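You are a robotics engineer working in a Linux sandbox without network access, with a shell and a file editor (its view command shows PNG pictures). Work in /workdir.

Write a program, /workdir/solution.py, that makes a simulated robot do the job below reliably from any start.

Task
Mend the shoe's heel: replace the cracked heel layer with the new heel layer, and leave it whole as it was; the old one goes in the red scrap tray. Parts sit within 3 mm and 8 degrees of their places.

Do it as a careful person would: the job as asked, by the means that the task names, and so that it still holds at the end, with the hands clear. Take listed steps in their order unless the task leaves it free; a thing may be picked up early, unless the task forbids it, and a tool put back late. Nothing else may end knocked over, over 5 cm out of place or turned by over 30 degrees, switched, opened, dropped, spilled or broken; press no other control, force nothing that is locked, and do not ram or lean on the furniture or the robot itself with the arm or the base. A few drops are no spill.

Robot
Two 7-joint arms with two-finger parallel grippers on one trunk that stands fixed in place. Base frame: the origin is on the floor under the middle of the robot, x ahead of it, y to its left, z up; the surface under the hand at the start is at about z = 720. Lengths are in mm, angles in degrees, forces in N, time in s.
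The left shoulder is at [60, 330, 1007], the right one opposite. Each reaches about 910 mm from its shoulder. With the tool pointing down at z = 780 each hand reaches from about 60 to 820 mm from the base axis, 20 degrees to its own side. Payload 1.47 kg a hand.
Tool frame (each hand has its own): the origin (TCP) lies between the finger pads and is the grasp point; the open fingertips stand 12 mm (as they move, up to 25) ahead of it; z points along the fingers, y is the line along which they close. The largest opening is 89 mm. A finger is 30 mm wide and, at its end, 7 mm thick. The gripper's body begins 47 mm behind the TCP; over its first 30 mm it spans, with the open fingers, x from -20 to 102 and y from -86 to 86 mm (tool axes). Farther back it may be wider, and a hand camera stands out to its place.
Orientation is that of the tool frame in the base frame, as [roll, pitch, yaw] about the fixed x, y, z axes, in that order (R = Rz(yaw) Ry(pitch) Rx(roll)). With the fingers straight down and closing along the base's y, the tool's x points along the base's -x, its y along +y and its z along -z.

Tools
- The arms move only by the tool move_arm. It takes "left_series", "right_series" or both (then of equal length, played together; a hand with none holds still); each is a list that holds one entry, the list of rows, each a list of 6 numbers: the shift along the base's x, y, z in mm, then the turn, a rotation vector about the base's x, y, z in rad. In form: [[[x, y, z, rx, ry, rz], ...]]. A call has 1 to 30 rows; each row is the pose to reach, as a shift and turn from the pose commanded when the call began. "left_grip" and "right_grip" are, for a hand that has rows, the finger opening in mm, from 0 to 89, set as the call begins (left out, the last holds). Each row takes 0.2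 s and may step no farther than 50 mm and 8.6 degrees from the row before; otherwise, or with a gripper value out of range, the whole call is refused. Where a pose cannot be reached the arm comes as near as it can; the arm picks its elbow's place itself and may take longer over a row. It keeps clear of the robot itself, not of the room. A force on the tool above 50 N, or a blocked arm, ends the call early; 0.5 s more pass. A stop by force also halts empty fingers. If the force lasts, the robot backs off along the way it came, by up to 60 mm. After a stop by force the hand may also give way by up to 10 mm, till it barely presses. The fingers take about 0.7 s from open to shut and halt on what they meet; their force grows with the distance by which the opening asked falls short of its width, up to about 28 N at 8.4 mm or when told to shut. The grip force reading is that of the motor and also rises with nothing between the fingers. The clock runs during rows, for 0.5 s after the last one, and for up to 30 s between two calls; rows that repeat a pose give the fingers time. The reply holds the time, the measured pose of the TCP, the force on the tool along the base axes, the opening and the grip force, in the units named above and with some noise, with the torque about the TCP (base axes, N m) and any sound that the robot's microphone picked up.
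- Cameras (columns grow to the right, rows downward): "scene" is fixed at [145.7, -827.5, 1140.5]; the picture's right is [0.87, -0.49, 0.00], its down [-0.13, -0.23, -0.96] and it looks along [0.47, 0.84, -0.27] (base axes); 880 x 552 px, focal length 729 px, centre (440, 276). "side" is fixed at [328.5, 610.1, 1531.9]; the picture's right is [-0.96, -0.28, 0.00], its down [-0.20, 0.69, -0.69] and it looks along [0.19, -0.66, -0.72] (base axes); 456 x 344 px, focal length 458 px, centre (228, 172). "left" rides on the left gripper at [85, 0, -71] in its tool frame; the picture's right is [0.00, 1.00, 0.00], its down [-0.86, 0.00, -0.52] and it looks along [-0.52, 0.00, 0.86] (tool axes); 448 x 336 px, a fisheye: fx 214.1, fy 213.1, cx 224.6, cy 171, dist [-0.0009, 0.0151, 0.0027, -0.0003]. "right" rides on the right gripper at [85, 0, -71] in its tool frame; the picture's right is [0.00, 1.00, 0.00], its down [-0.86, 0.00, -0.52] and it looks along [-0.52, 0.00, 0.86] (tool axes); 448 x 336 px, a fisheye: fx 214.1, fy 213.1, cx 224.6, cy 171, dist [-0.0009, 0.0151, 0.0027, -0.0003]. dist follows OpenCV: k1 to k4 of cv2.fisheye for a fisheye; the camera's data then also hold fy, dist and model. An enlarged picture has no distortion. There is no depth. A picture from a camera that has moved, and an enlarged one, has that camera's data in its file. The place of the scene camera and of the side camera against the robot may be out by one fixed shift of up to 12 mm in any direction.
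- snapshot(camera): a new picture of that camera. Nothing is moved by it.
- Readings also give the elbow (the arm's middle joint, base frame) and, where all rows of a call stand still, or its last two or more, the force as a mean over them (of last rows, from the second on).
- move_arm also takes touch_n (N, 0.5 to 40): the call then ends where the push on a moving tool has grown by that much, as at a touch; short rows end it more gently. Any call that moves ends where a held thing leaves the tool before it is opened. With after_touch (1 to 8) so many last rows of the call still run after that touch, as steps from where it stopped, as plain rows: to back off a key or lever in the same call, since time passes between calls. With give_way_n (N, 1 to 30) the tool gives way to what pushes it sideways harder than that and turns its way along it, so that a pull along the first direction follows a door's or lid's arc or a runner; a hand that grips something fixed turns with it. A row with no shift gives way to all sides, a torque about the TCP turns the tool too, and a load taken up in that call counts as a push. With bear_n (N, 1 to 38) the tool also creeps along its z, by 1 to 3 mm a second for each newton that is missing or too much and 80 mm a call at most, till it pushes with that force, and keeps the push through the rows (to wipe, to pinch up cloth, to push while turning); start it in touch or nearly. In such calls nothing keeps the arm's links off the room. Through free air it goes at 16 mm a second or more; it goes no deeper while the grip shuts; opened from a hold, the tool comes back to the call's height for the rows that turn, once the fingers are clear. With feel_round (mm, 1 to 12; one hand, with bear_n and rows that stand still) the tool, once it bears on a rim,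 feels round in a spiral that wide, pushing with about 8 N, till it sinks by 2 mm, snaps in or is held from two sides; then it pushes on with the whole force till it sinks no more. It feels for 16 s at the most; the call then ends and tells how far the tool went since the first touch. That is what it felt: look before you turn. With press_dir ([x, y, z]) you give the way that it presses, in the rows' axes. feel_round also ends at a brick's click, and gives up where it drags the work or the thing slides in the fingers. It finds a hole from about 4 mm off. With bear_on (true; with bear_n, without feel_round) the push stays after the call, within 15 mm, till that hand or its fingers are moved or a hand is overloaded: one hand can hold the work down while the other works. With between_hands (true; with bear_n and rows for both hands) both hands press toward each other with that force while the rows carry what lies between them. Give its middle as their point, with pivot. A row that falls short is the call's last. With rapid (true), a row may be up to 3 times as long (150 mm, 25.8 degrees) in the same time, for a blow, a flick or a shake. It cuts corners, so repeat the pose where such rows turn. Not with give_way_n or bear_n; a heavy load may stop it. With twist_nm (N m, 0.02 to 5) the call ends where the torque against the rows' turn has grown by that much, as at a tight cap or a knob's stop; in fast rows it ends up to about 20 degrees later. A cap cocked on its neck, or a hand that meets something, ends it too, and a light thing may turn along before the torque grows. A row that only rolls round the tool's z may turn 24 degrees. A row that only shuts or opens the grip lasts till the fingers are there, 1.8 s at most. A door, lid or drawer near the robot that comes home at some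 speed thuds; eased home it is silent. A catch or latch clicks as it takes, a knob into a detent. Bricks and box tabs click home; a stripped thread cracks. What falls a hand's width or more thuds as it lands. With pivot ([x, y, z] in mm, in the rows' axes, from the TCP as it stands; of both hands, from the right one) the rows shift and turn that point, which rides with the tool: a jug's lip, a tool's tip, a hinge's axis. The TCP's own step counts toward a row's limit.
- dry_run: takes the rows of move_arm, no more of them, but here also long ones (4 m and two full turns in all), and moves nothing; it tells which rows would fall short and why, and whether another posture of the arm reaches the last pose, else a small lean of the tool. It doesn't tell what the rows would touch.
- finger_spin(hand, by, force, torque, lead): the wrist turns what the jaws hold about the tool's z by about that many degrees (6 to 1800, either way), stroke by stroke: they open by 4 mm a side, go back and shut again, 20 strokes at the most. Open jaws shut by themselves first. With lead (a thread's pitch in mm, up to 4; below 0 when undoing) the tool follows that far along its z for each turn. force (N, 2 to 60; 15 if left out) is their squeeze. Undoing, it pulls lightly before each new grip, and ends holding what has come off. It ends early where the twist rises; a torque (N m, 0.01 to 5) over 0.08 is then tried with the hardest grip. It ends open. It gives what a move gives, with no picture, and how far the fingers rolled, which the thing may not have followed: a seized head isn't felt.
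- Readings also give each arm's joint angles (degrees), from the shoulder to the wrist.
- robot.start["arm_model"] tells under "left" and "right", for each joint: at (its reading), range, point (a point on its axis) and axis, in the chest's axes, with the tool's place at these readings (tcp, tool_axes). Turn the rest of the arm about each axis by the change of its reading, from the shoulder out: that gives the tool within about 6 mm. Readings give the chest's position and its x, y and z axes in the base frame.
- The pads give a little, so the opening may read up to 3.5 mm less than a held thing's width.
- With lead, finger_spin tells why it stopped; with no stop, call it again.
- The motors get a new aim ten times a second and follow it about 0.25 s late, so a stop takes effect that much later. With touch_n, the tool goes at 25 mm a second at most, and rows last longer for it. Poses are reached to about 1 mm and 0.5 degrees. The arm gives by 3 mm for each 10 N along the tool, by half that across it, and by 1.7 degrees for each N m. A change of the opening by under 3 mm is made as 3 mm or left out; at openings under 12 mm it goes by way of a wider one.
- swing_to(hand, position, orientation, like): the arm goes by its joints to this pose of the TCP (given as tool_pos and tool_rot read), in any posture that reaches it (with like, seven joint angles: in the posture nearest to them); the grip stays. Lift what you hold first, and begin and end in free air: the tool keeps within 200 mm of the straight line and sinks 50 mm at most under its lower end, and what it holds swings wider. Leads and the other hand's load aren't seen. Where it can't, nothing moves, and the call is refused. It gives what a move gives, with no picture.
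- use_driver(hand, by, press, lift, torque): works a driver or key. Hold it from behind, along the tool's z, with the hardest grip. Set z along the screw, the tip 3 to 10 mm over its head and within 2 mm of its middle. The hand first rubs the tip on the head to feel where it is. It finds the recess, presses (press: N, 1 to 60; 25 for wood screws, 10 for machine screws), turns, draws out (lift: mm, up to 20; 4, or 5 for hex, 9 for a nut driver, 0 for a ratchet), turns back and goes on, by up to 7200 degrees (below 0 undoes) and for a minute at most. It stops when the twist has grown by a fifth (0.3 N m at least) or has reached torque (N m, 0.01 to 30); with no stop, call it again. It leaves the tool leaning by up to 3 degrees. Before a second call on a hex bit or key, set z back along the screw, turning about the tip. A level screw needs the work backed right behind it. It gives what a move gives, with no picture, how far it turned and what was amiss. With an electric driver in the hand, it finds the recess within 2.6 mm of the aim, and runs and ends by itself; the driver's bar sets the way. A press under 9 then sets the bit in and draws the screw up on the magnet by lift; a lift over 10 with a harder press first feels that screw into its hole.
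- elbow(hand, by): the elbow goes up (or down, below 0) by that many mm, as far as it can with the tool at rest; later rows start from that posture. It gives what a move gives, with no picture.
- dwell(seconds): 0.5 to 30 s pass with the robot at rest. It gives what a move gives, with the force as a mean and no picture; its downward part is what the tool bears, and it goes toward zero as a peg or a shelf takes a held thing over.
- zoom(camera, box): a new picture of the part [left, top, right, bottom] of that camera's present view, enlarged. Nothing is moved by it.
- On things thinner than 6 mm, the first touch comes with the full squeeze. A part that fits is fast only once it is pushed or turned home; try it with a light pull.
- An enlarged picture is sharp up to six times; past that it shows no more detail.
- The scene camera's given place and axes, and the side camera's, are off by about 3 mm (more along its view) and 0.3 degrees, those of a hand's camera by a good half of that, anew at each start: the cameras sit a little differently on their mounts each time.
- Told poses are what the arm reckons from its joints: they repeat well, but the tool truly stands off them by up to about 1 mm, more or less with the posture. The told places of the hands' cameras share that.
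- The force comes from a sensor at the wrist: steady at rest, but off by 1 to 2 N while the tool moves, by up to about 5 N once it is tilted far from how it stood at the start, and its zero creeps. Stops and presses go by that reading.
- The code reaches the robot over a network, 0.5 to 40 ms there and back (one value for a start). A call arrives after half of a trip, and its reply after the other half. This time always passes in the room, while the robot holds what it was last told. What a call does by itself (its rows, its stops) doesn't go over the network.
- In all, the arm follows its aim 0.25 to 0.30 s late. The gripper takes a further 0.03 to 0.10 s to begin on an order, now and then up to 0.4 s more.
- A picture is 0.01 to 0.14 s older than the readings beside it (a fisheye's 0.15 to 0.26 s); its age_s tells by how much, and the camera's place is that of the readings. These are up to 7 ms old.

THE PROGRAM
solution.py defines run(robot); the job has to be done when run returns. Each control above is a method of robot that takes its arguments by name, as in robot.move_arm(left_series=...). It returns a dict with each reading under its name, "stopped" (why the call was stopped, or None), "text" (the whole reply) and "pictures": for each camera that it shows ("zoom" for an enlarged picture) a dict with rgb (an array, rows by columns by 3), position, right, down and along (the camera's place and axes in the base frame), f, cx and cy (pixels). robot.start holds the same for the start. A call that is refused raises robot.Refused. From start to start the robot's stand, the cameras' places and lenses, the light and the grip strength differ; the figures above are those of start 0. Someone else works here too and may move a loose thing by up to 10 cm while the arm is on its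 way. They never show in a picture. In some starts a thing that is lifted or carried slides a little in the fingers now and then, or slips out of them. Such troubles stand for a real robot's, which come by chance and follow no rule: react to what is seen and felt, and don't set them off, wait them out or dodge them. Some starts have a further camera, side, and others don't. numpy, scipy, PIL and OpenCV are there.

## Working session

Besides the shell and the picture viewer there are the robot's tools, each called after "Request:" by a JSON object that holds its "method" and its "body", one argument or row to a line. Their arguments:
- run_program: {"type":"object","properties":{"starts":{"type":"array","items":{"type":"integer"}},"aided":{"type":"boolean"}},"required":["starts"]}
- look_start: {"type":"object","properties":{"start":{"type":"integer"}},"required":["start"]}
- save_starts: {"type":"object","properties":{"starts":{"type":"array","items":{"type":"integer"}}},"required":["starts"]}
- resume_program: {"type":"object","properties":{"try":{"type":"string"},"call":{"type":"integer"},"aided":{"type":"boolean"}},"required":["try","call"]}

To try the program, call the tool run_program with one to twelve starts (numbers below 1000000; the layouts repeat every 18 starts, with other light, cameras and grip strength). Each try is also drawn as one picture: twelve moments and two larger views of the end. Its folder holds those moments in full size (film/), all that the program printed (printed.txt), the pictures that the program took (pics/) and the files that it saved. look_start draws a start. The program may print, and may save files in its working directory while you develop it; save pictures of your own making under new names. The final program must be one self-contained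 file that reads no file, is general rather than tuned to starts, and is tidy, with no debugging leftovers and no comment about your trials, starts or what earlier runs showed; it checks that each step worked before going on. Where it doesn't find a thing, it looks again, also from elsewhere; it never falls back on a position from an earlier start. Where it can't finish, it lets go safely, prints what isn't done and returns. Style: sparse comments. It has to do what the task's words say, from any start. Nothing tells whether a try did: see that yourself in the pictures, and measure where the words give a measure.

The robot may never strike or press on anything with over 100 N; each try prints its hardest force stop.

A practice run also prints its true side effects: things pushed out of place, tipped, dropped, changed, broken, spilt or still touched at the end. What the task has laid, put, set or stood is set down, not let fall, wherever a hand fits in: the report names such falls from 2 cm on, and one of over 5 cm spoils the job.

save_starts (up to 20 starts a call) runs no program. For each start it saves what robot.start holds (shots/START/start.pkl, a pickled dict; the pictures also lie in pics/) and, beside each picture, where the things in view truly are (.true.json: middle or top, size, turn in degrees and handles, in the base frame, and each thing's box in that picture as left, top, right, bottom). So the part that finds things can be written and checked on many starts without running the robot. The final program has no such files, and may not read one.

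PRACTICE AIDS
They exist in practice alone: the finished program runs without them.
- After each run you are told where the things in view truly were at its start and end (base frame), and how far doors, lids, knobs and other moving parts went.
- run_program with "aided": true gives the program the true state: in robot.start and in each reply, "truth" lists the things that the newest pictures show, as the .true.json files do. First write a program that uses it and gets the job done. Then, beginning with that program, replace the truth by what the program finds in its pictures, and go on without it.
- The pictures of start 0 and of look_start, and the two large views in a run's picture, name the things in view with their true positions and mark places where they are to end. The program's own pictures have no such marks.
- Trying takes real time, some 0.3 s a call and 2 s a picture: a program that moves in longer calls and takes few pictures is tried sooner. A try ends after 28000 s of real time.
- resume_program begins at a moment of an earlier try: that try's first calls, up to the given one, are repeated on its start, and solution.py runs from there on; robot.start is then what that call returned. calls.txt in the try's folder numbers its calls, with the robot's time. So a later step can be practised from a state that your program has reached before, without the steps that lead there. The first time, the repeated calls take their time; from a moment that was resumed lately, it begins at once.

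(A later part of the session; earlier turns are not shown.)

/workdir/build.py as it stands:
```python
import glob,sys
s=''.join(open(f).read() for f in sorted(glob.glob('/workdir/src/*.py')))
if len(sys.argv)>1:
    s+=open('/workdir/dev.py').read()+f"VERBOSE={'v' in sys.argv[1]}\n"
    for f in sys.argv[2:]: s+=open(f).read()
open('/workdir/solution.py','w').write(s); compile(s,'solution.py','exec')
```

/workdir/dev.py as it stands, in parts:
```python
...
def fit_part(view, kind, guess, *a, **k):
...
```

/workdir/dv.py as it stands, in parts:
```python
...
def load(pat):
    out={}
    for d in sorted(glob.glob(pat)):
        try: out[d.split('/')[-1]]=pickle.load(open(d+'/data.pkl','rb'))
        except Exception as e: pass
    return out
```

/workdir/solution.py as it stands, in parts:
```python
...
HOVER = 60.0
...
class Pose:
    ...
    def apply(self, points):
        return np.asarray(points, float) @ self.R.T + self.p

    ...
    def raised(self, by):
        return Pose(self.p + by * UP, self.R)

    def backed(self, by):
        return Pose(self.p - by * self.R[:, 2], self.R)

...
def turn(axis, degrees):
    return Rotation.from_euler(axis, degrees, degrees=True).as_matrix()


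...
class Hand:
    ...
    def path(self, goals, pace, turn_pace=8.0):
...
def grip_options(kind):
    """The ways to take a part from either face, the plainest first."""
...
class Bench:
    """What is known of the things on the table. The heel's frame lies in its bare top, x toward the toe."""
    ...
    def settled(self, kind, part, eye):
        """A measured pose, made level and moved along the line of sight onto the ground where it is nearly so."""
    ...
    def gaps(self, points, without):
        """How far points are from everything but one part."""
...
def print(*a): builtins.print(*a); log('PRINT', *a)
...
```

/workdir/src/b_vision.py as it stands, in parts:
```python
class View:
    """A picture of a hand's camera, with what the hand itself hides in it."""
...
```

Request:
{"method": "run_program", "body": {
  "starts": [72,79,80,81,82,83,84,85],
  "aided": true
}}

```text
start 72: the program ran to its end; ended at 539 s after 344 calls; force stops 0; side effects: none; picture: runs/037_start72/film.png
truly, at the start (base frame, mm): new heel layer middle [490.0, 201.0, 741.0], turned -82.0 degrees; black rubber heel cap middle [510.0, 68.0, 864.0], turned -90.0 degrees; cracked heel layer middle [510.0, 68.0, 854.0], turned -90.0 degrees; heel scrap top [460.0, -240.0, 734.0], turned -90.0 degrees; brown shoe on its stand middle [510.0, -20.0, 797.0], turned -90.0 degrees; red scrap tray middle [460.0, -240.0, 744.0], turned -90.0 degrees; green work board middle [460.0, 0.0, 728.0], turned -90.0 degrees; cream brush cup middle [660.0, -370.0, 768.0], turned -90.0 degrees
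truly, at the end (base frame, mm): new heel layer middle [510.0, 67.0, 854.0], turned -90.0 degrees; black rubber heel cap middle [510.0, 68.0, 864.0], turned -89.0 degrees; cracked heel layer middle [462.0, -242.0, 738.0], turned -150.0 degrees; heel scrap top [460.0, -240.0, 734.0], turned -90.0 degrees; red scrap tray middle [460.0, -240.0, 744.0], turned -90.0 degrees; cream brush cup middle [660.0, -370.0, 768.0], turned -90.0 degrees; brown shoe on its stand middle [510.0, -20.0, 797.0], turned -90.0 degrees
Setback: injected drop.
Setback: injected drop.
Setback: no hand could get at the cracked layer.
Setback: the fingers met something.
Setback: it is not where it was.
Setback: injected drop.
The heel is mended.

start 79: the program ran to its end; ended at 323 s after 245 calls; force stops 0; side effects: heel old was dropped, not set down; cracked heel layer was let fall 15 cm into its place; picture: runs/037_start79/film.png
truly, at the start (base frame, mm): new heel layer middle [490.0, 251.0, 741.0], turned -82.0 degrees; black rubber heel cap middle [510.0, 118.0, 864.0], turned -90.0 degrees; cracked heel layer middle [510.0, 118.0, 854.0], turned -90.0 degrees; heel scrap top [460.0, -190.0, 734.0], turned -90.0 degrees; brown shoe on its stand middle [510.0, 30.0, 797.0], turned -90.0 degrees; red scrap tray middle [460.0, -190.0, 744.0], turned -90.0 degrees; green work board middle [460.0, 50.0, 728.0], turned -90.0 degrees
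truly, at the end (base frame, mm): new heel layer middle [511.0, 118.0, 854.0], turned -90.0 degrees; black rubber heel cap middle [510.0, 118.0, 864.0], turned -90.0 degrees; cracked heel layer middle [445.0, -168.0, 738.0], turned -165.0 degrees; heel scrap top [460.0, -190.0, 734.0], turned -90.0 degrees; red scrap tray middle [460.0, -190.0, 744.0], turned -90.0 degrees; cream brush cup middle [660.0, -320.0, 768.0], turned -90.0 degrees; brown shoe on its stand middle [510.0, 30.0, 797.0], turned -90.0 degrees; steel dish for used swabs middle [650.0, -450.0, 729.0], turned -2.0 degrees; green work board middle [460.0, 50.0, 728.0], turned -90.0 degrees
Setback: injected drop.
Setback: injected drop.
Setback: it slipped out of the fingers.
Setback: injected drop.
Setback: the fingers have no room there.
The heel is mended.

start 80: the program ran to its end; ended at 302 s after 217 calls; force stops 0; side effects: none; picture: runs/037_start80/film.png
truly, at the start (base frame, mm): new heel layer middle [440.0, 201.0, 741.0], turned -82.0 degrees; black rubber heel cap middle [460.0, 68.0, 864.0], turned -90.0 degrees; cracked heel layer middle [460.0, 68.0, 854.0], turned -90.0 degrees; heel scrap top [410.0, -240.0, 734.0], turned -90.0 degrees; brown shoe on its stand middle [460.0, -20.0, 797.0], turned -90.0 degrees; green work board middle [410.0, 0.0, 728.0], turned -90.0 degrees; red scrap tray middle [410.0, -240.0, 744.0], turned -90.0 degrees
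truly, at the end (base frame, mm): new heel layer middle [460.0, 67.0, 854.0], turned -89.0 degrees; black rubber heel cap middle [460.0, 68.0, 864.0], turned -89.0 degrees; cracked heel layer middle [412.0, -243.0, 738.0], turned -149.0 degrees; heel scrap top [410.0, -240.0, 734.0], turned -90.0 degrees; red scrap tray middle [410.0, -240.0, 744.0], turned -90.0 degrees; cream brush cup middle [610.0, -370.0, 768.0], turned -90.0 degrees; brown shoe on its stand middle [460.0, -20.0, 797.0], turned -90.0 degrees; steel dish for used swabs middle [600.0, -500.0, 729.0], turned -2.0 degrees
Setback: injected drop.
Setback: injected drop.
The heel is mended.

start 81: the program ran to its end; ended at 376 s after 259 calls; force stops 0; side effects: none; picture: runs/037_start81/film.png
truly, at the start (base frame, mm): new heel layer middle [440.0, 201.0, 741.0], turned -82.0 degrees; black rubber heel cap middle [460.0, 68.0, 864.0], turned -90.0 degrees; cracked heel layer middle [460.0, 68.0, 854.0], turned -90.0 degrees; heel scrap top [410.0, -240.0, 734.0], turned -90.0 degrees; brown shoe on its stand middle [460.0, -20.0, 797.0], turned -90.0 degrees; red scrap tray middle [410.0, -240.0, 744.0], turned -90.0 degrees; green work board middle [410.0, 0.0, 728.0], turned -90.0 degrees; cream brush cup middle [610.0, -370.0, 768.0], turned -90.0 degrees
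truly, at the end (base frame, mm): new heel layer middle [460.0, 68.0, 854.0], turned -90.0 degrees; black rubber heel cap middle [460.0, 68.0, 864.0], turned -90.0 degrees; cracked heel layer middle [412.0, -239.0, 738.0], turned 91.0 degrees; heel scrap top [410.0, -240.0, 734.0], turned -90.0 degrees; red scrap tray middle [410.0, -240.0, 744.0], turned -90.0 degrees; cream brush cup middle [610.0, -370.0, 768.0], turned -90.0 degrees; brown shoe on its stand middle [460.0, -20.0, 797.0], turned -90.0 degrees; steel dish for used swabs middle [600.0, -500.0, 729.0], turned -2.0 degrees
Setback: it slipped out of the fingers.
Setback: injected drop.
Setback: the fingers met something.
Setback: injected drop.
Setback: injected drop.
The heel is mended.

start 82: the program ran to its end; ended at 339 s after 243 calls; force stops 0; side effects: none; picture: runs/037_start82/film.png
truly, at the start (base frame, mm): new heel layer middle [440.0, 201.0, 741.0], turned -82.0 degrees; black rubber heel cap middle [460.0, 68.0, 864.0], turned -90.0 degrees; cracked heel layer middle [460.0, 68.0, 854.0], turned -90.0 degrees; heel scrap top [410.0, -240.0, 734.0], turned -90.0 degrees; brown shoe on its stand middle [460.0, -19.0, 797.0], turned -90.0 degrees; red scrap tray middle [410.0, -240.0, 744.0], turned -90.0 degrees; green work board middle [410.0, 0.0, 728.0], turned -90.0 degrees
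truly, at the end (base frame, mm): new heel layer middle [461.0, 68.0, 854.0], turned -90.0 degrees; black rubber heel cap middle [460.0, 68.0, 864.0], turned -89.0 degrees; cracked heel layer middle [411.0, -244.0, 738.0], turned -90.0 degrees; heel scrap top [409.0, -241.0, 734.0], turned -90.0 degrees; red scrap tray middle [409.0, -241.0, 744.0], turned -90.0 degrees; cream brush cup middle [610.0, -370.0, 768.0], turned -90.0 degrees; brown shoe on its stand middle [460.0, -20.0, 797.0], turned -90.0 degrees; steel dish for used swabs middle [600.0, -500.0, 729.0], turned -2.0 degrees
Setback: injected drop.
Setback: injected drop.
Setback: injected drop.
The heel is mended.

start 83: the program ran to its end; ended at 530 s after 302 calls; force stops 0; side effects: heel old was dropped, not set down; cracked heel layer was let fall 14 cm into its place; picture: runs/037_start83/film.png
truly, at the start (base frame, mm): new heel layer middle [440.0, 201.0, 741.0], turned -82.0 degrees; black rubber heel cap middle [460.0, 68.0, 864.0], turned -90.0 degrees; cracked heel layer middle [460.0, 68.0, 854.0], turned -90.0 degrees; heel scrap top [410.0, -240.0, 734.0], turned -90.0 degrees; brown shoe on its stand middle [460.0, -19.0, 797.0], turned -90.0 degrees; red scrap tray middle [410.0, -240.0, 744.0], turned -90.0 degrees; green work board middle [410.0, 0.0, 728.0], turned -90.0 degrees; cream brush cup middle [610.0, -370.0, 768.0], turned -90.0 degrees
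truly, at the end (base frame, mm): new heel layer middle [425.0, 114.0, 741.0], turned -101.0 degrees; black rubber heel cap middle [373.0, 234.0, 735.0], turned -91.0 degrees; cracked heel layer middle [402.0, -229.0, 738.0], turned -158.0 degrees; heel scrap top [410.0, -240.0, 734.0], turned -90.0 degrees; red scrap tray middle [410.0, -240.0, 744.0], turned -90.0 degrees; cream brush cup middle [610.0, -370.0, 768.0], turned -90.0 degrees; brown shoe on its stand middle [460.0, -19.0, 797.0], turned -90.0 degrees; steel dish for used swabs middle [600.0, -500.0, 729.0], turned -2.0 degrees
Setback: injected drop.
Setback: injected drop.
Setback: injected drop.
Setback: no hand could get at the new layer.
Setback: no hand could get at the new layer.
Setback: no hand could get at the new layer.
Setback: no hand could get at the new layer.
Setback: no hand could get at the new layer.
Setback: no hand could get at the new layer.
Setback: no hand could get at the new layer.
Setback: no hand could get at the new layer.
Setback: no hand could get at the new layer.
Setback: no hand could get at the new layer.
Setback: no hand could get at the new layer.
Stopped: the step kept going wrong. Not done: fit the new layer; press the cap home.

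start 84: the program ran to its end; ended at 338 s after 241 calls; force stops 0; side effects: none; picture: runs/037_start84/film.png
truly, at the start (base frame, mm): new heel layer middle [440.0, 201.0, 741.0], turned -82.0 degrees; black rubber heel cap middle [460.0, 68.0, 864.0], turned -90.0 degrees; cracked heel layer middle [460.0, 68.0, 854.0], turned -90.0 degrees; heel scrap top [410.0, -240.0, 734.0], turned -90.0 degrees; brown shoe on its stand middle [460.0, -20.0, 797.0], turned -90.0 degrees; red scrap tray middle [410.0, -240.0, 744.0], turned -90.0 degrees; green work board middle [410.0, 0.0, 728.0], turned -90.0 degrees; cream brush cup middle [610.0, -370.0, 768.0], turned -90.0 degrees
truly, at the end (base frame, mm): new heel layer middle [460.0, 68.0, 854.0], turned -90.0 degrees; black rubber heel cap middle [460.0, 68.0, 864.0], turned -90.0 degrees; cracked heel layer middle [411.0, -239.0, 738.0], turned -149.0 degrees; heel scrap top [410.0, -240.0, 734.0], turned -90.0 degrees; red scrap tray middle [410.0, -240.0, 744.0], turned -90.0 degrees; cream brush cup middle [610.0, -370.0, 768.0], turned -90.0 degrees; brown shoe on its stand middle [460.0, -20.0, 797.0], turned -90.0 degrees; steel dish for used swabs middle [600.0, -500.0, 729.0], turned -2.0 degrees
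Setback: injected drop.
Setback: injected drop.
Setback: injected drop.
The heel is mended.

start 85: the program ran to its end; ended at 414 s after 301 calls; force stops 0; side effects: none; picture: runs/037_start85/film.png
truly, at the start (base frame, mm): new heel layer middle [440.0, 201.0, 741.0], turned -82.0 degrees; black rubber heel cap middle [460.0, 68.0, 864.0], turned -90.0 degrees; cracked heel layer middle [460.0, 68.0, 854.0], turned -90.0 degrees; heel scrap top [410.0, -240.0, 734.0], turned -90.0 degrees; brown shoe on its stand middle [460.0, -20.0, 797.0], turned -90.0 degrees; red scrap tray middle [410.0, -240.0, 744.0], turned -90.0 degrees; green work board middle [410.0, 0.0, 728.0], turned -90.0 degrees; cream brush cup middle [610.0, -370.0, 768.0], turned -90.0 degrees
truly, at the end (base frame, mm): new heel layer middle [460.0, 68.0, 854.0], turned -90.0 degrees; black rubber heel cap middle [460.0, 68.0, 864.0], turned -90.0 degrees; cracked heel layer middle [410.0, -242.0, 738.0], turned -91.0 degrees; heel scrap top [410.0, -240.0, 734.0], turned -90.0 degrees; red scrap tray middle [410.0, -240.0, 744.0], turned -90.0 degrees; cream brush cup middle [610.0, -370.0, 768.0], turned -90.0 degrees; brown shoe on its stand middle [460.0, -20.0, 797.0], turned -90.0 degrees; steel dish for used swabs middle [600.0, -500.0, 729.0], turned -2.0 degrees
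Setback: injected drop.
Setback: injected drop.
Setback: injected drop.
Setback: it slipped out of the fingers.
Setback: it slipped out of the fingers.
The heel is mended.
```

```bash
cd /workdir; awk '/STEP 2/{f=1} f' runs/037_start83/log.txt | cut -c1-200 | sed -n 8,75p; grep -c LEANT runs/037*/log.txt
```

```text
  fit new #115 ag 0.90 [440.2 200.4 745.3] yaw -82.4 tilt 1.3 ERR [ 0.2 -0.6 -0.7] -0.4 truetilt 0 gap [5.4 4.2 0.8 1.4] 0.1s
fit_on #118 t162.3 left
  fit new #119 ag 0.89 [440.1 200.3 809.1] yaw -82.3 tilt 0.6 ERR [ 0.1  0.3 -0.9] -0.3 truetilt 1 gap [5.3 4.2 1.2 1.3] 0.2s
   #121 t166.5 l [460.4  49.3 951.2] F [ 0.   0.1 -0.1] w 64.3 0.1 ['heard: thud'] 
INJ dropped new at [460.4  49.3 951.2] -> [425.0, 113.0, 741.0] -101.0 15
PRINT Setback: injected drop.
recover #123 t167.9
STEP 2
search #125 t171.1 new  
  fit new #130 ag 0.81 [426.6 112.3 744. ] yaw -100.4 tilt 0.0 ERR [ 1.6 -0.7 -2. ] 0.6 truetilt 15 gap [5.6 4.  0.4 2.3] 0.2s
  fit new #130 ag 0.88 [426.  112.8 744.4] yaw -100.4 tilt 11.3 ERR [ 1.  -0.2 -1.6] 0.6 truetilt 15 gap [5.6 4.  0.5 2.3] 0.1s
  fit new #130 ag 0.94 [425.9 113.6 744.1] yaw -100.5 tilt 17.6 ERR [ 0.9  0.6 -1.9] 0.5 truetilt 15 gap [5.6 4.  0.5 2.3] 0.4s
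  fit new #130 ag 0.95 [426.  113.5 744. ] yaw -100.6 tilt 16.6 ERR [ 1.   0.5 -2. ] 0.4 truetilt 15 gap [5.6 4.  0.4 2.3] 0.1s
choose_grip #130 t173.6 new [425.9 113.6 745.2] 
make_room #130 t173.6 new [425.9 113.6 745.2]
choose_grip #130 t173.6 cap [365.8 138.5 740.1] 
pick_up #132 t173.6 left cap [-4.1  0.  19.1]
  fit cap #135 ag 0.77 [365.4 139.3 739.6] yaw -90.4 tilt 0.0 ERR [ 0.4  0.3 -0.4] -0.4 truetilt 0 gap [0.3 2.2 5.8 6.5] 0.2s
  fit cap #135 ag 0.80 [365.4 139.  739. ] yaw -90.4 tilt 0.9 ERR [ 0.4 -0.  -1. ] -0.4 truetilt 0 gap [0.3 2.2 5.8 6.5] 0.1s
  fit cap #135 ag 0.80 [365.4 139.  739.1] yaw -90.3 tilt 0.8 ERR [ 0.4  0.  -0.9] -0.3 truetilt 0 gap [0.3 2.2 5.8 6.5] 0.3s
  fit cap #135 ag 0.80 [365.4 139.  739.1] yaw -90.4 tilt 0.8 ERR [ 0.4  0.  -0.9] -0.4 truetilt 0 gap [0.3 2.2 5.8 6.5] 0.1s
  fit cap #138 ag 0.80 [365.4 139.8 739. ] yaw -90.3 tilt 0.0 ERR [ 0.4  0.8 -1. ] -0.3 truetilt 0 gap [0.7 2.9 6.2 6.7] 0.2s
  fit cap #138 ag 0.81 [365.2 139.9 739. ] yaw -89.8 tilt 0.2 ERR [ 0.2  0.9 -1. ] 0.2 truetilt 0 gap [0.8 3.  6.2 6.7] 0.1s
  fit cap #138 ag 0.81 [365.2 139.9 739. ] yaw -89.8 tilt 0.3 ERR [ 0.2  0.9 -1. ] 0.2 truetilt 0 gap [0.8 2.9 6.2 6.7] 0.4s
  fit cap #138 ag 0.81 [365.2 139.9 739. ] yaw -89.8 tilt 0.3 ERR [ 0.2  0.9 -1. ] 0.2 truetilt 0 gap [0.8 2.9 6.2 6.7] 0.1s
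set_aside #141 t194.8 left
   dry left hand would fall short: row 13, 14, 15, 16, 17, 18, 19, 20, 21, 22 (row 13: the arm would meet the robot's body; short by 0.0 mm and 71.0 degrees;
   dry left hand would fall short: row 14, 15, 16, 17, 18, 19, 20, 21, 22, 23 (row 14: the arm would meet the robot's body; short by 0.0 mm and 65.0 degrees;
set_down #153 t201.0 left [373.  235.  740.1]
  fit cap #156 ag 0.86 [372.1 265.7 790.6] yaw -88.7 tilt 0.7 ERR [ 0.1  0.7 -0.4] 1.3 truetilt 0 gap [0.2 2.3 5.9 6.4] 0.2s
   #158 t214.1 l [373.7 239.1 760.4] F [ 0.8 -0.5 -0.1] w 55.7 25.9 [] stopped in row 8 (left hand): the force on the tool changed by as much as w
let_go #158 t214.1 left
  fit cap #161 ag 0.84 [373.9 234.3 739.4] yaw -91.2 tilt 0.0 ERR [ 0.9  0.3 -0.6] -0.2 truetilt 0 gap [0.2 2.2 5.8 6.4] 0.2s
  fit cap #161 ag 0.84 [373.9 234.2 739.3] yaw -91.0 tilt 0.4 ERR [ 0.9  0.2 -0.7] -0.0 truetilt 0 gap [0.2 2.2 5.8 6.5] 0.1s
  fit cap #161 ag 0.84 [373.9 234.2 739.3] yaw -91.1 tilt 0.4 ERR [ 0.9  0.2 -0.7] -0.1 truetilt 0 gap [0.2 2.2 5.8 6.5] 0.3s
  fit cap #161 ag 0.85 [373.9 234.2 739.2] yaw -91.0 tilt 0.5 ERR [ 0.9  0.2 -0.8] -0.0 truetilt 0 gap [0.2 2.3 5.9 6.5] 0.1s
PRINT Setback: no hand could get at the new layer.
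recover #161 t217.5
STEP 2
choose_grip #163 t221.4 new [425.9 113.6 745.2] 
make_room #163 t221.4 new [425.9 113.6 745.2]
PRINT Setback: no hand could get at the new layer.
recover #163 t221.4
  unwind left [  3. -14. -18. 153.  35.  55.  51.] -> [  67.  -31.  -26.  115.  -13.   93. -137.] [ 352.8  170.8 1133.1]
  unwind right [ 46. -37. -31. 119. -18.  94. -71.] -> [  74.  -20.  -42.  116.  -14.   79. -144.] [ 431.8 -165.3 1058.4]
STEP 2
search #173 t248.8 new  
  fit new #181 ag 0.50 [422.  123.8 762.4] yaw -107.4 tilt 0.0 ERR [-3.   9.8 16.4] -6.4 truetilt 14 gap [5.5 3.9 0.5 2.3] 0.1s
  fit new #181 ag 0.76 [425.  112.9 749.1] yaw -100.0 tilt 10.0 ERR [-0.  -1.1  3.1] 1.0 truetilt 14 gap [5.5 3.9 0.5 2.3] 0.1s
  fit new #181 ag 0.91 [425.5 113.4 745.8] yaw -100.6 tilt 14.9 ERR [ 0.5 -0.6 -0.2] 0.4 truetilt 14 gap [5.5 3.9 0.5 2.3] 0.3s
  fit new #181 ag 0.91 [425.5 113.6 746. ] yaw -100.5 tilt 15.0 ERR [ 0.5 -0.4  0. ] 0.5 truetilt 14 gap [5.5 3.9 0.5 2.3] 0.1s
choose_grip #181 t253.7 new [425.7 112.6 744.6] 
make_room #181 t253.7 new [425.7 112.6 744.6]
PRINT Setback: no hand could get at the new layer.
recover #181 t253.7
  unwind left [ -0. -31.  12. 137.   6.  74.  98.] -> [  66.  -30.  -26.  114.  -13.   93. -138.] [ 352.9  170.2 1133.7]
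  unwind right [ 40. -37. -29. 125. -17.  88. -73.] -> [  70.  -19.  -39.  116.  -12.   79. -146.] [ 432.5 -165.3 1058.5]
STEP 2
search #192 t282.7 new  
  fit new #196 ag 0.45 [421.6 119.  758.8] yaw -92.6 tilt 0.0 ERR [-3.4  5.  12.8] 8.4 truetilt 14 gap [5.6 3.9 0.6 2.4] 0.2s
  fit new #196 ag 0.72 [426.9 110.7 746.4] yaw -99.2 tilt 10.5 ERR [ 1.9 -3.3  0.4] 1.8 truetilt 14 gap [5.6 3.9 0.6 2.4] 0.1s
  fit new #196 ag 0.91 [425.8 113.4 746.4] yaw -100.8 tilt 14.6 ERR [ 0.8 -0.6  0.4] 0.2 truetilt 14 gap [5.6 3.9 0.6 2.4] 0.4s
  fit new #196 ag 0.91 [425.7 113.5 746.5] yaw -100.8 tilt 14.4 ERR [ 0.7 -0.5  0.5] 0.2 truetilt 14 gap [5.6 3.9 0.6 2.4] 0.1s
choose_grip #196 t284.5 new [426.5 112.  744.5] 
make_room #196 t284.5 new [426.5 112.  744.5]
PRINT Setback: no hand could get at the new layer.
recover #196 t284.5
  unwind left [  2. -44.  12. 145.   8.  79.  99.] -> [  67.  -31.  -26.  114.  -13.   94. -137.] [ 353.   170.5 1132.8]
runs/037_start72/log.txt:0
runs/037_start79/log.txt:0
runs/037_start80/log.txt:0
runs/037_start81/log.txt:0
runs/037_start82/log.txt:0
runs/037_start83/log.txt:0
runs/037_start84/log.txt:0
runs/037_start85/log.txt:0
```

View /workdir/runs/037_start83/film.png

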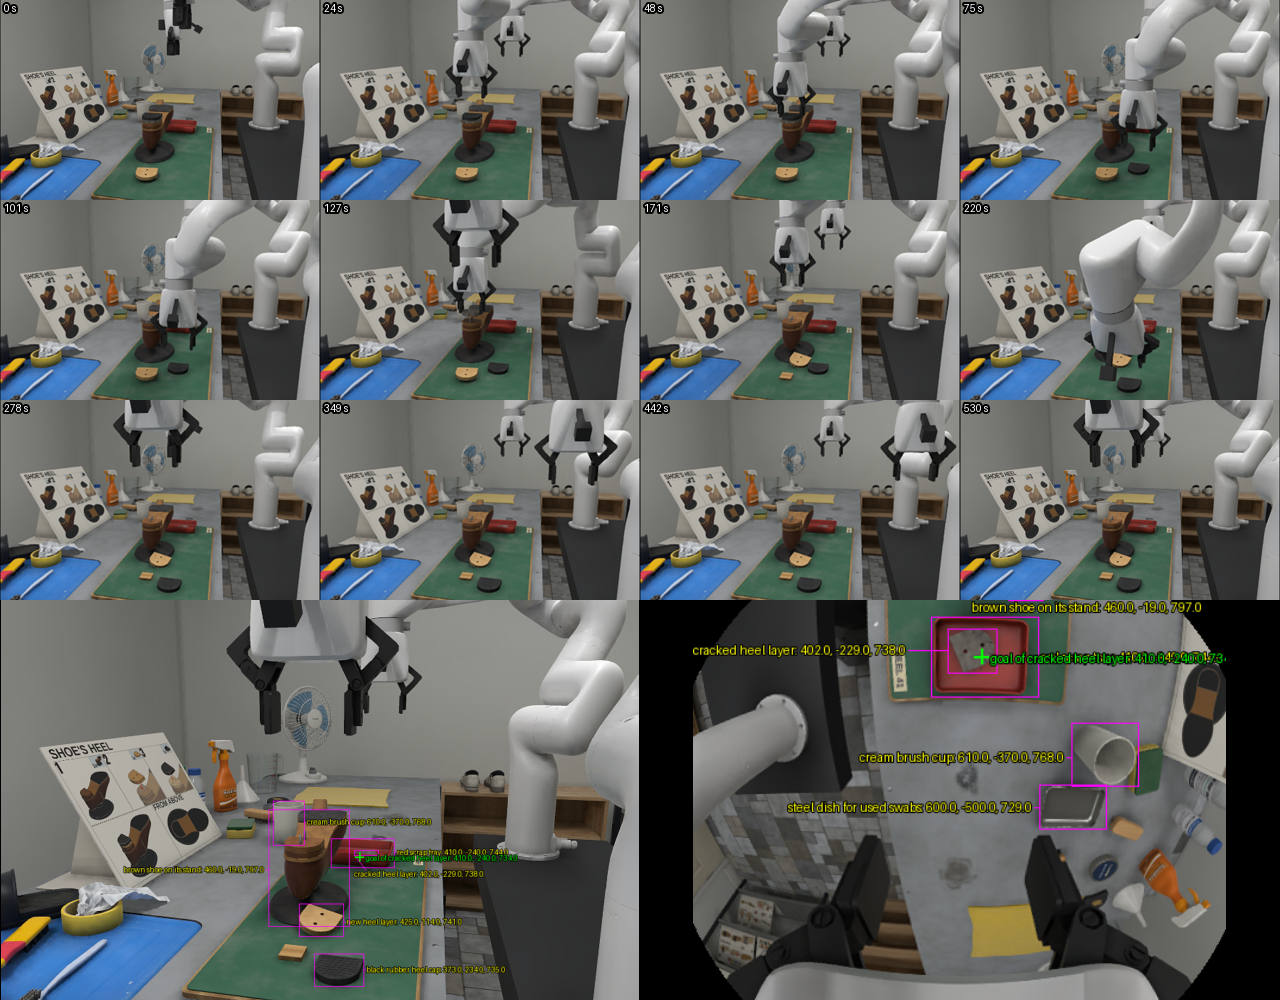

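```bash
cd /workdir; python3 build.py; cp solution.py /tmp/sol.py; cat cov.py | head -50; cat > /tmp/d.py <<'EOF'
import sys,pickle; sys.path.insert(0,'/tmp')
from sol import *
np.set_printoptions(suppress=True,precision=1,linewidth=200)
D=pickle.load(open('/workdir/runs/037_start83/data.pkl','rb'))
d=[x for x in D if x['n']==130][-1]
b=Bench(); b.board=Pose([410,0,730],turn('z',90)); b.board_size=np.array([640,220.]); b.heel=Pose([460,68,850],turn('z',-90)); b.stack=[]
b.riser=Pose([440,201,746],turn('z',-82))
v=[x for x in D if x['n']==181][-1]
part=Pose(*v['fit']); print(part.p,part.R)
for part in (part, b.settled('new',part,v['view']['position'])):
  print(part.p)
  res=[]
  for g in grip_options('new')[:len(grip_options('new'))//2]:
    tool=part*g; above=tool.backed(HOVER)
    worst=(99,)
    for k,pose in enumerate([tool, tool.backed(HOVER / 3), tool.backed(HOVER * 2 / 3), above, above.raised(40), above.raised(80)]):
        P=pose.apply(b.gripper); m=b.gaps(P,'new')-b.room; i=m.argmin()
        if m[i]<worst[0]: worst=(m[i],k,b.gripper[i],P[i])
    res.append((worst,tool))
  for w,t in sorted(res,key=lambda r:-r[0][0])[:10]: print(round(w[0],1),w[1:],t.R[:,2]*10,t.p)
EOF
python3 /tmp/d.py
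```

```text
import numpy as np,glob
np.set_printoptions(suppress=True,precision=1,linewidth=200)
src=''.join(open(f).read() for f in sorted(glob.glob('src/*.py')))
import sys
for variant in ('(4, 14, 23)','(4, 14, 23, -5)'):
    exec(src.replace('product((4, 14, 23) if','product(%s if'%variant))
    b=Bench(); b.board=Pose([410,0,730],turn('z',90)); b.board_size=np.array([640.,200]); b.heel=Pose([460,68,850],turn('z',-90)); b.stack=['new']; b.tray=Pose([410,-240,730],turn('z',90))
    # the case seen: lying on the foot with its corner, tilted by 15 degrees, upside down
    u=unit(np.array([1,-1.3,0])); R=Rotation.from_rotvec(np.cross(u,UP)*np.radians(15)).as_matrix()@turn('z',-86)
    top=Pose(np.array([421,109,742])+5*R[:,2],R); part=top*turned_over('cap')
    gs=b.grips('cap',part); print(variant,len(gs),[ (top.inv()*part*g).p for g in gs[:4]])
    rng=np.random.default_rng(0); ok=n=0; bad=[]
    while n<150:
        p=Pose([460+rng.uniform(-110,110),68+rng.uniform(-260,110),740],turn('z',rng.uniform(0,360)))
        pts=rim_points('cap'); q=b.heel.local(p.apply(pts)); e=np.hypot((q[:,0]-44)/88,q[:,1]/66)
        if e.min()<1:
            c=b.heel.local(p.p); ec=np.hypot((c[0]-44)/88,c[1]/66)
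            if ec<0.98: p=p.raised(9)
            else:
                u=b.heel.R@unit(np.array([(44-c[0])/88**2,-c[1]/66**2,0])); s=(p.apply(pts)-p.p)@u; inn=s[e<1].min()
                a=np.arctan2(9,inn-s.min()); p=Pose(p.p+UP*(-s.min())*np.sin(a),Rotation.from_rotvec(np.cross(u,UP)*a).as_matrix()@p.R)
        q=b.heel.local(p.apply(pts))
        if (np.hypot((q[:,0]-46)/30,q[:,1]/20)<1).any(): continue
        n+=1; g=len(b.grips('cap',p))>0; ok+=g
        if not g: bad.append(b.heel.local(p.p)[:2].round().astype(int).tolist())
    print(ok,n,sorted(bad,key=lambda v:-abs(v[1]))[:14])
[422.  123.8 762.4] [[-0.3  1.   0. ]
 [-1.  -0.3  0. ]
 [ 0.   0.   1. ]]
[422.  123.8 762.4]
-2.0 (0, array([15. , 42. , 22.4]), array([425.4,  78.7, 782.8])) [ 7.9 -2.5 -5.6] [412.2 126.9 782.9]
-2.0 (0, array([15. , 42. , 22.4]), array([425.4,  78.7, 780.5])) [ 7.9 -2.5 -5.6] [412.2 126.9 780.6]
-4.4 (0, array([ 15. , -42. ,  22.4]), array([458.5, 100. , 782.8])) [-2.5 -7.9 -5.6] [426.5 138.3 782.9]
-4.4 (0, array([ 15. , -42. ,  22.4]), array([458.5, 100. , 780.5])) [-2.5 -7.9 -5.6] [426.5 138.3 780.6]
-5.9 (0, array([15. , 42. , 22.4]), array([429.3,  77.5, 779.5])) [ 6.9 -2.2 -6.9] [416.5 125.5 784.3]
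-5.9 (0, array([15. , 42. , 22.4]), array([429.3,  77.5, 777.2])) [ 6.9 -2.2 -6.9] [416.5 125.5 782. ]
-8.2 (0, array([ 15. , -42. ,  22.4]), array([457.3,  96.1, 779.5])) [-2.2 -6.9 -6.9] [425.2 134.  784.3]
-8.2 (0, array([ 15. , -42. ,  22.4]), array([457.3,  96.1, 777.2])) [-2.2 -6.9 -6.9] [425.2 134.  782. ]
-10.3 (0, array([15. , 42. , 22.4]), array([433.7,  76.1, 773.8])) [ 5.1 -1.6 -8.5] [422.8 123.6 784.9]
-10.3 (0, array([-15. , -42. ,  22.4]), array([433.7,  76.1, 773.8])) [ 5.1 -1.6 -8.5] [422.8 123.6 784.9]
[422.  123.8 762.4]
-2.0 (0, array([15. , 42. , 22.4]), array([425.4,  78.7, 780.5])) [ 7.9 -2.5 -5.6] [412.2 126.9 780.6]
-2.0 (0, array([15. , 42. , 22.4]), array([425.4,  78.7, 782.8])) [ 7.9 -2.5 -5.6] [412.2 126.9 782.9]
-4.4 (0, array([ 15. , -42. ,  22.4]), array([458.5, 100. , 780.5])) [-2.5 -7.9 -5.6] [426.5 138.3 780.6]
-4.4 (0, array([ 15. , -42. ,  22.4]), array([458.5, 100. , 782.8])) [-2.5 -7.9 -5.6] [426.5 138.3 782.9]
-5.9 (0, array([15. , 42. , 22.4]), array([429.3,  77.5, 777.2])) [ 6.9 -2.2 -6.9] [416.5 125.5 782. ]
-5.9 (0, array([15. , 42. , 22.4]), array([429.3,  77.5, 779.5])) [ 6.9 -2.2 -6.9] [416.5 125.5 784.3]
-8.2 (0, array([ 15. , -42. ,  22.4]), array([457.3,  96.1, 777.2])) [-2.2 -6.9 -6.9] [425.2 134.  782. ]
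-8.2 (0, array([ 15. , -42. ,  22.4]), array([457.3,  96.1, 779.5])) [-2.2 -6.9 -6.9] [425.2 134.  784.3]
-10.3 (0, array([15. , 42. , 22.4]), array([433.7,  76.1, 771.5])) [ 5.1 -1.6 -8.5] [422.8 123.6 782.6]
-10.3 (0, array([-15. , -42. ,  22.4]), array([433.7,  76.1, 771.5])) [ 5.1 -1.6 -8.5] [422.8 123.6 782.6]
```

```bash
cd /workdir; cat > /tmp/d.py <<'EOF'
import sys,pickle; sys.path.insert(0,'/tmp')
from sol import *
np.set_printoptions(suppress=True,precision=1,linewidth=200)
D=pickle.load(open('/workdir/runs/037_start83/data.pkl','rb'))
b=Bench(); b.board=Pose([410,0,730],turn('z',90)); b.board_size=np.array([640,220.]); b.heel=Pose([460,68,850],turn('z',-90)); b.stack=[]
b.riser=Pose([440,201,746],turn('z',-82))
v=[x for x in D if x['n']==181][-1]
V=View(v['view']['picture'],Pose(*v['view']['tool']),v['view']['opening'],v['offset'])
part,ag=fit_part(V,'new',Pose(*v['guess']),8,22,8,30,30); part,ag=fit_part(V,'new',part,2,3,2,5,5); print(ag,part.p,part.R[:,2]*10)
cv2.imwrite('/workdir/m.png',v['view']['picture']['rgb'][:,:,::-1])
for part in (part, b.settled('new',part,v['view']['position'])):
  print(part.p)
  res=[]
  for g in grip_options('new')[:len(grip_options('new'))//2]:
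    tool=part*g; above=tool.backed(HOVER)
    worst=(99,)
    for k,pose in enumerate([tool, tool.backed(HOVER / 3), tool.backed(HOVER * 2 / 3), above, above.raised(40), above.raised(80)]):
        P=pose.apply(b.gripper); m=b.gaps(P,'new')-b.room; i=m.argmin()
        if m[i]<worst[0]: worst=(m[i],k,b.gripper[i],P[i])
    res.append((worst,tool))
  for w,t in sorted(res,key=lambda r:-r[0][0])[:10]: print(round(w[0],1),w[1:],t.R[:,2]*10,t.p)
EOF
python3 /tmp/d.py
```

```text
0.9093540398076317 [425.5 113.6 746. ] [-1.5  2.1  9.7]
[425.5 113.6 746. ]
-4.8 (0, array([ 15. , -42. ,  22.4]), array([460.9,  99.7, 775.6])) [-0.8 -9.2 -3.9] [425.4 132.5 763.1]
-5.3 (0, array([ 15. , -42. ,  22.4]), array([461.2,  99.2, 773.3])) [-0.8 -9.2 -3.9] [425.8 132.1 760.8]
-7.7 (0, array([15. , 42. , 22.4]), array([430.5,  74.7, 776.4])) [ 8.9 -2.5 -3.9] [412.6 119.6 763.9]
-8.2 (0, array([15. , 42. , 22.4]), array([430.8,  74.2, 774.2])) [ 8.9 -2.5 -3.9] [412.9 119.1 761.7]
-9.4 (0, array([ 15. , -42. ,  22.4]), array([460.5,  95.1, 773.1])) [-0.4 -8.4 -5.4] [424.3 128.5 765.2]
-9.9 (0, array([ 15. , -42. ,  22.4]), array([460.9,  94.6, 770.9])) [-0.4 -8.4 -5.4] [424.7 128.  763. ]
-10.6 (0, array([-15. ,  42. ,  12.4]), array([460.6,  95.9, 773.5])) [ 0.2 -6.9 -7.2] [423.3 121.8 764.7]
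-10.6 (0, array([ 15. , -42. ,  12.4]), array([460.6,  95.9, 773.5])) [ 0.2 -6.9 -7.2] [423.3 121.8 764.7]
-11.0 (0, array([-15. ,  42. ,  22.4]), array([460.5,  89.5, 768.5])) [ 0.2 -6.9 -7.2] [423.  122.3 767. ]
-11.0 (0, array([ 15. , -42. ,  22.4]), array([460.5,  89.5, 768.5])) [ 0.2 -6.9 -7.2] [423.  122.3 767. ]
[425.7 112.5 744.5]
-5.9 (0, array([ 15. , -42. ,  22.4]), array([461.1,  98.6, 774. ])) [-0.8 -9.2 -3.9] [425.7 131.5 761.5]
-6.3 (0, array([ 15. , -42. ,  22.4]), array([461.5,  98.1, 771.8])) [-0.8 -9.2 -3.9] [426.  131.  759.3]
-8.2 (0, array([15. , 42. , 22.4]), array([430.7,  73.6, 774.9])) [ 8.9 -2.5 -3.9] [412.8 118.5 762.4]
-8.6 (0, array([15. , 42. , 22.4]), array([431.1,  73.1, 772.7])) [ 8.9 -2.5 -3.9] [413.2 118.  760.2]
-10.5 (0, array([ 15. , -42. ,  22.4]), array([460.8,  94. , 771.6])) [-0.4 -8.4 -5.4] [424.6 127.4 763.7]
-10.9 (0, array([ 15. , -42. ,  22.4]), array([461.1,  93.5, 769.4])) [-0.4 -8.4 -5.4] [424.9 126.9 761.5]
-11.2 (0, array([-15. ,  42. ,  12.4]), array([460.5,  95.3, 774.2])) [ 0.2 -6.9 -7.2] [423.2 121.2 765.4]
-11.2 (0, array([ 15. , -42. ,  12.4]), array([460.5,  95.3, 774.2])) [ 0.2 -6.9 -7.2] [423.2 121.2 765.4]
-11.7 (0, array([-15. ,  42. ,  12.4]), array([460.9,  94.8, 771.9])) [ 0.2 -6.9 -7.2] [423.6 120.8 763.2]
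-11.7 (0, array([ 15. , -42. ,  12.4]), array([460.9,  94.8, 771.9])) [ 0.2 -6.9 -7.2] [423.6 120.8 763.2]
```

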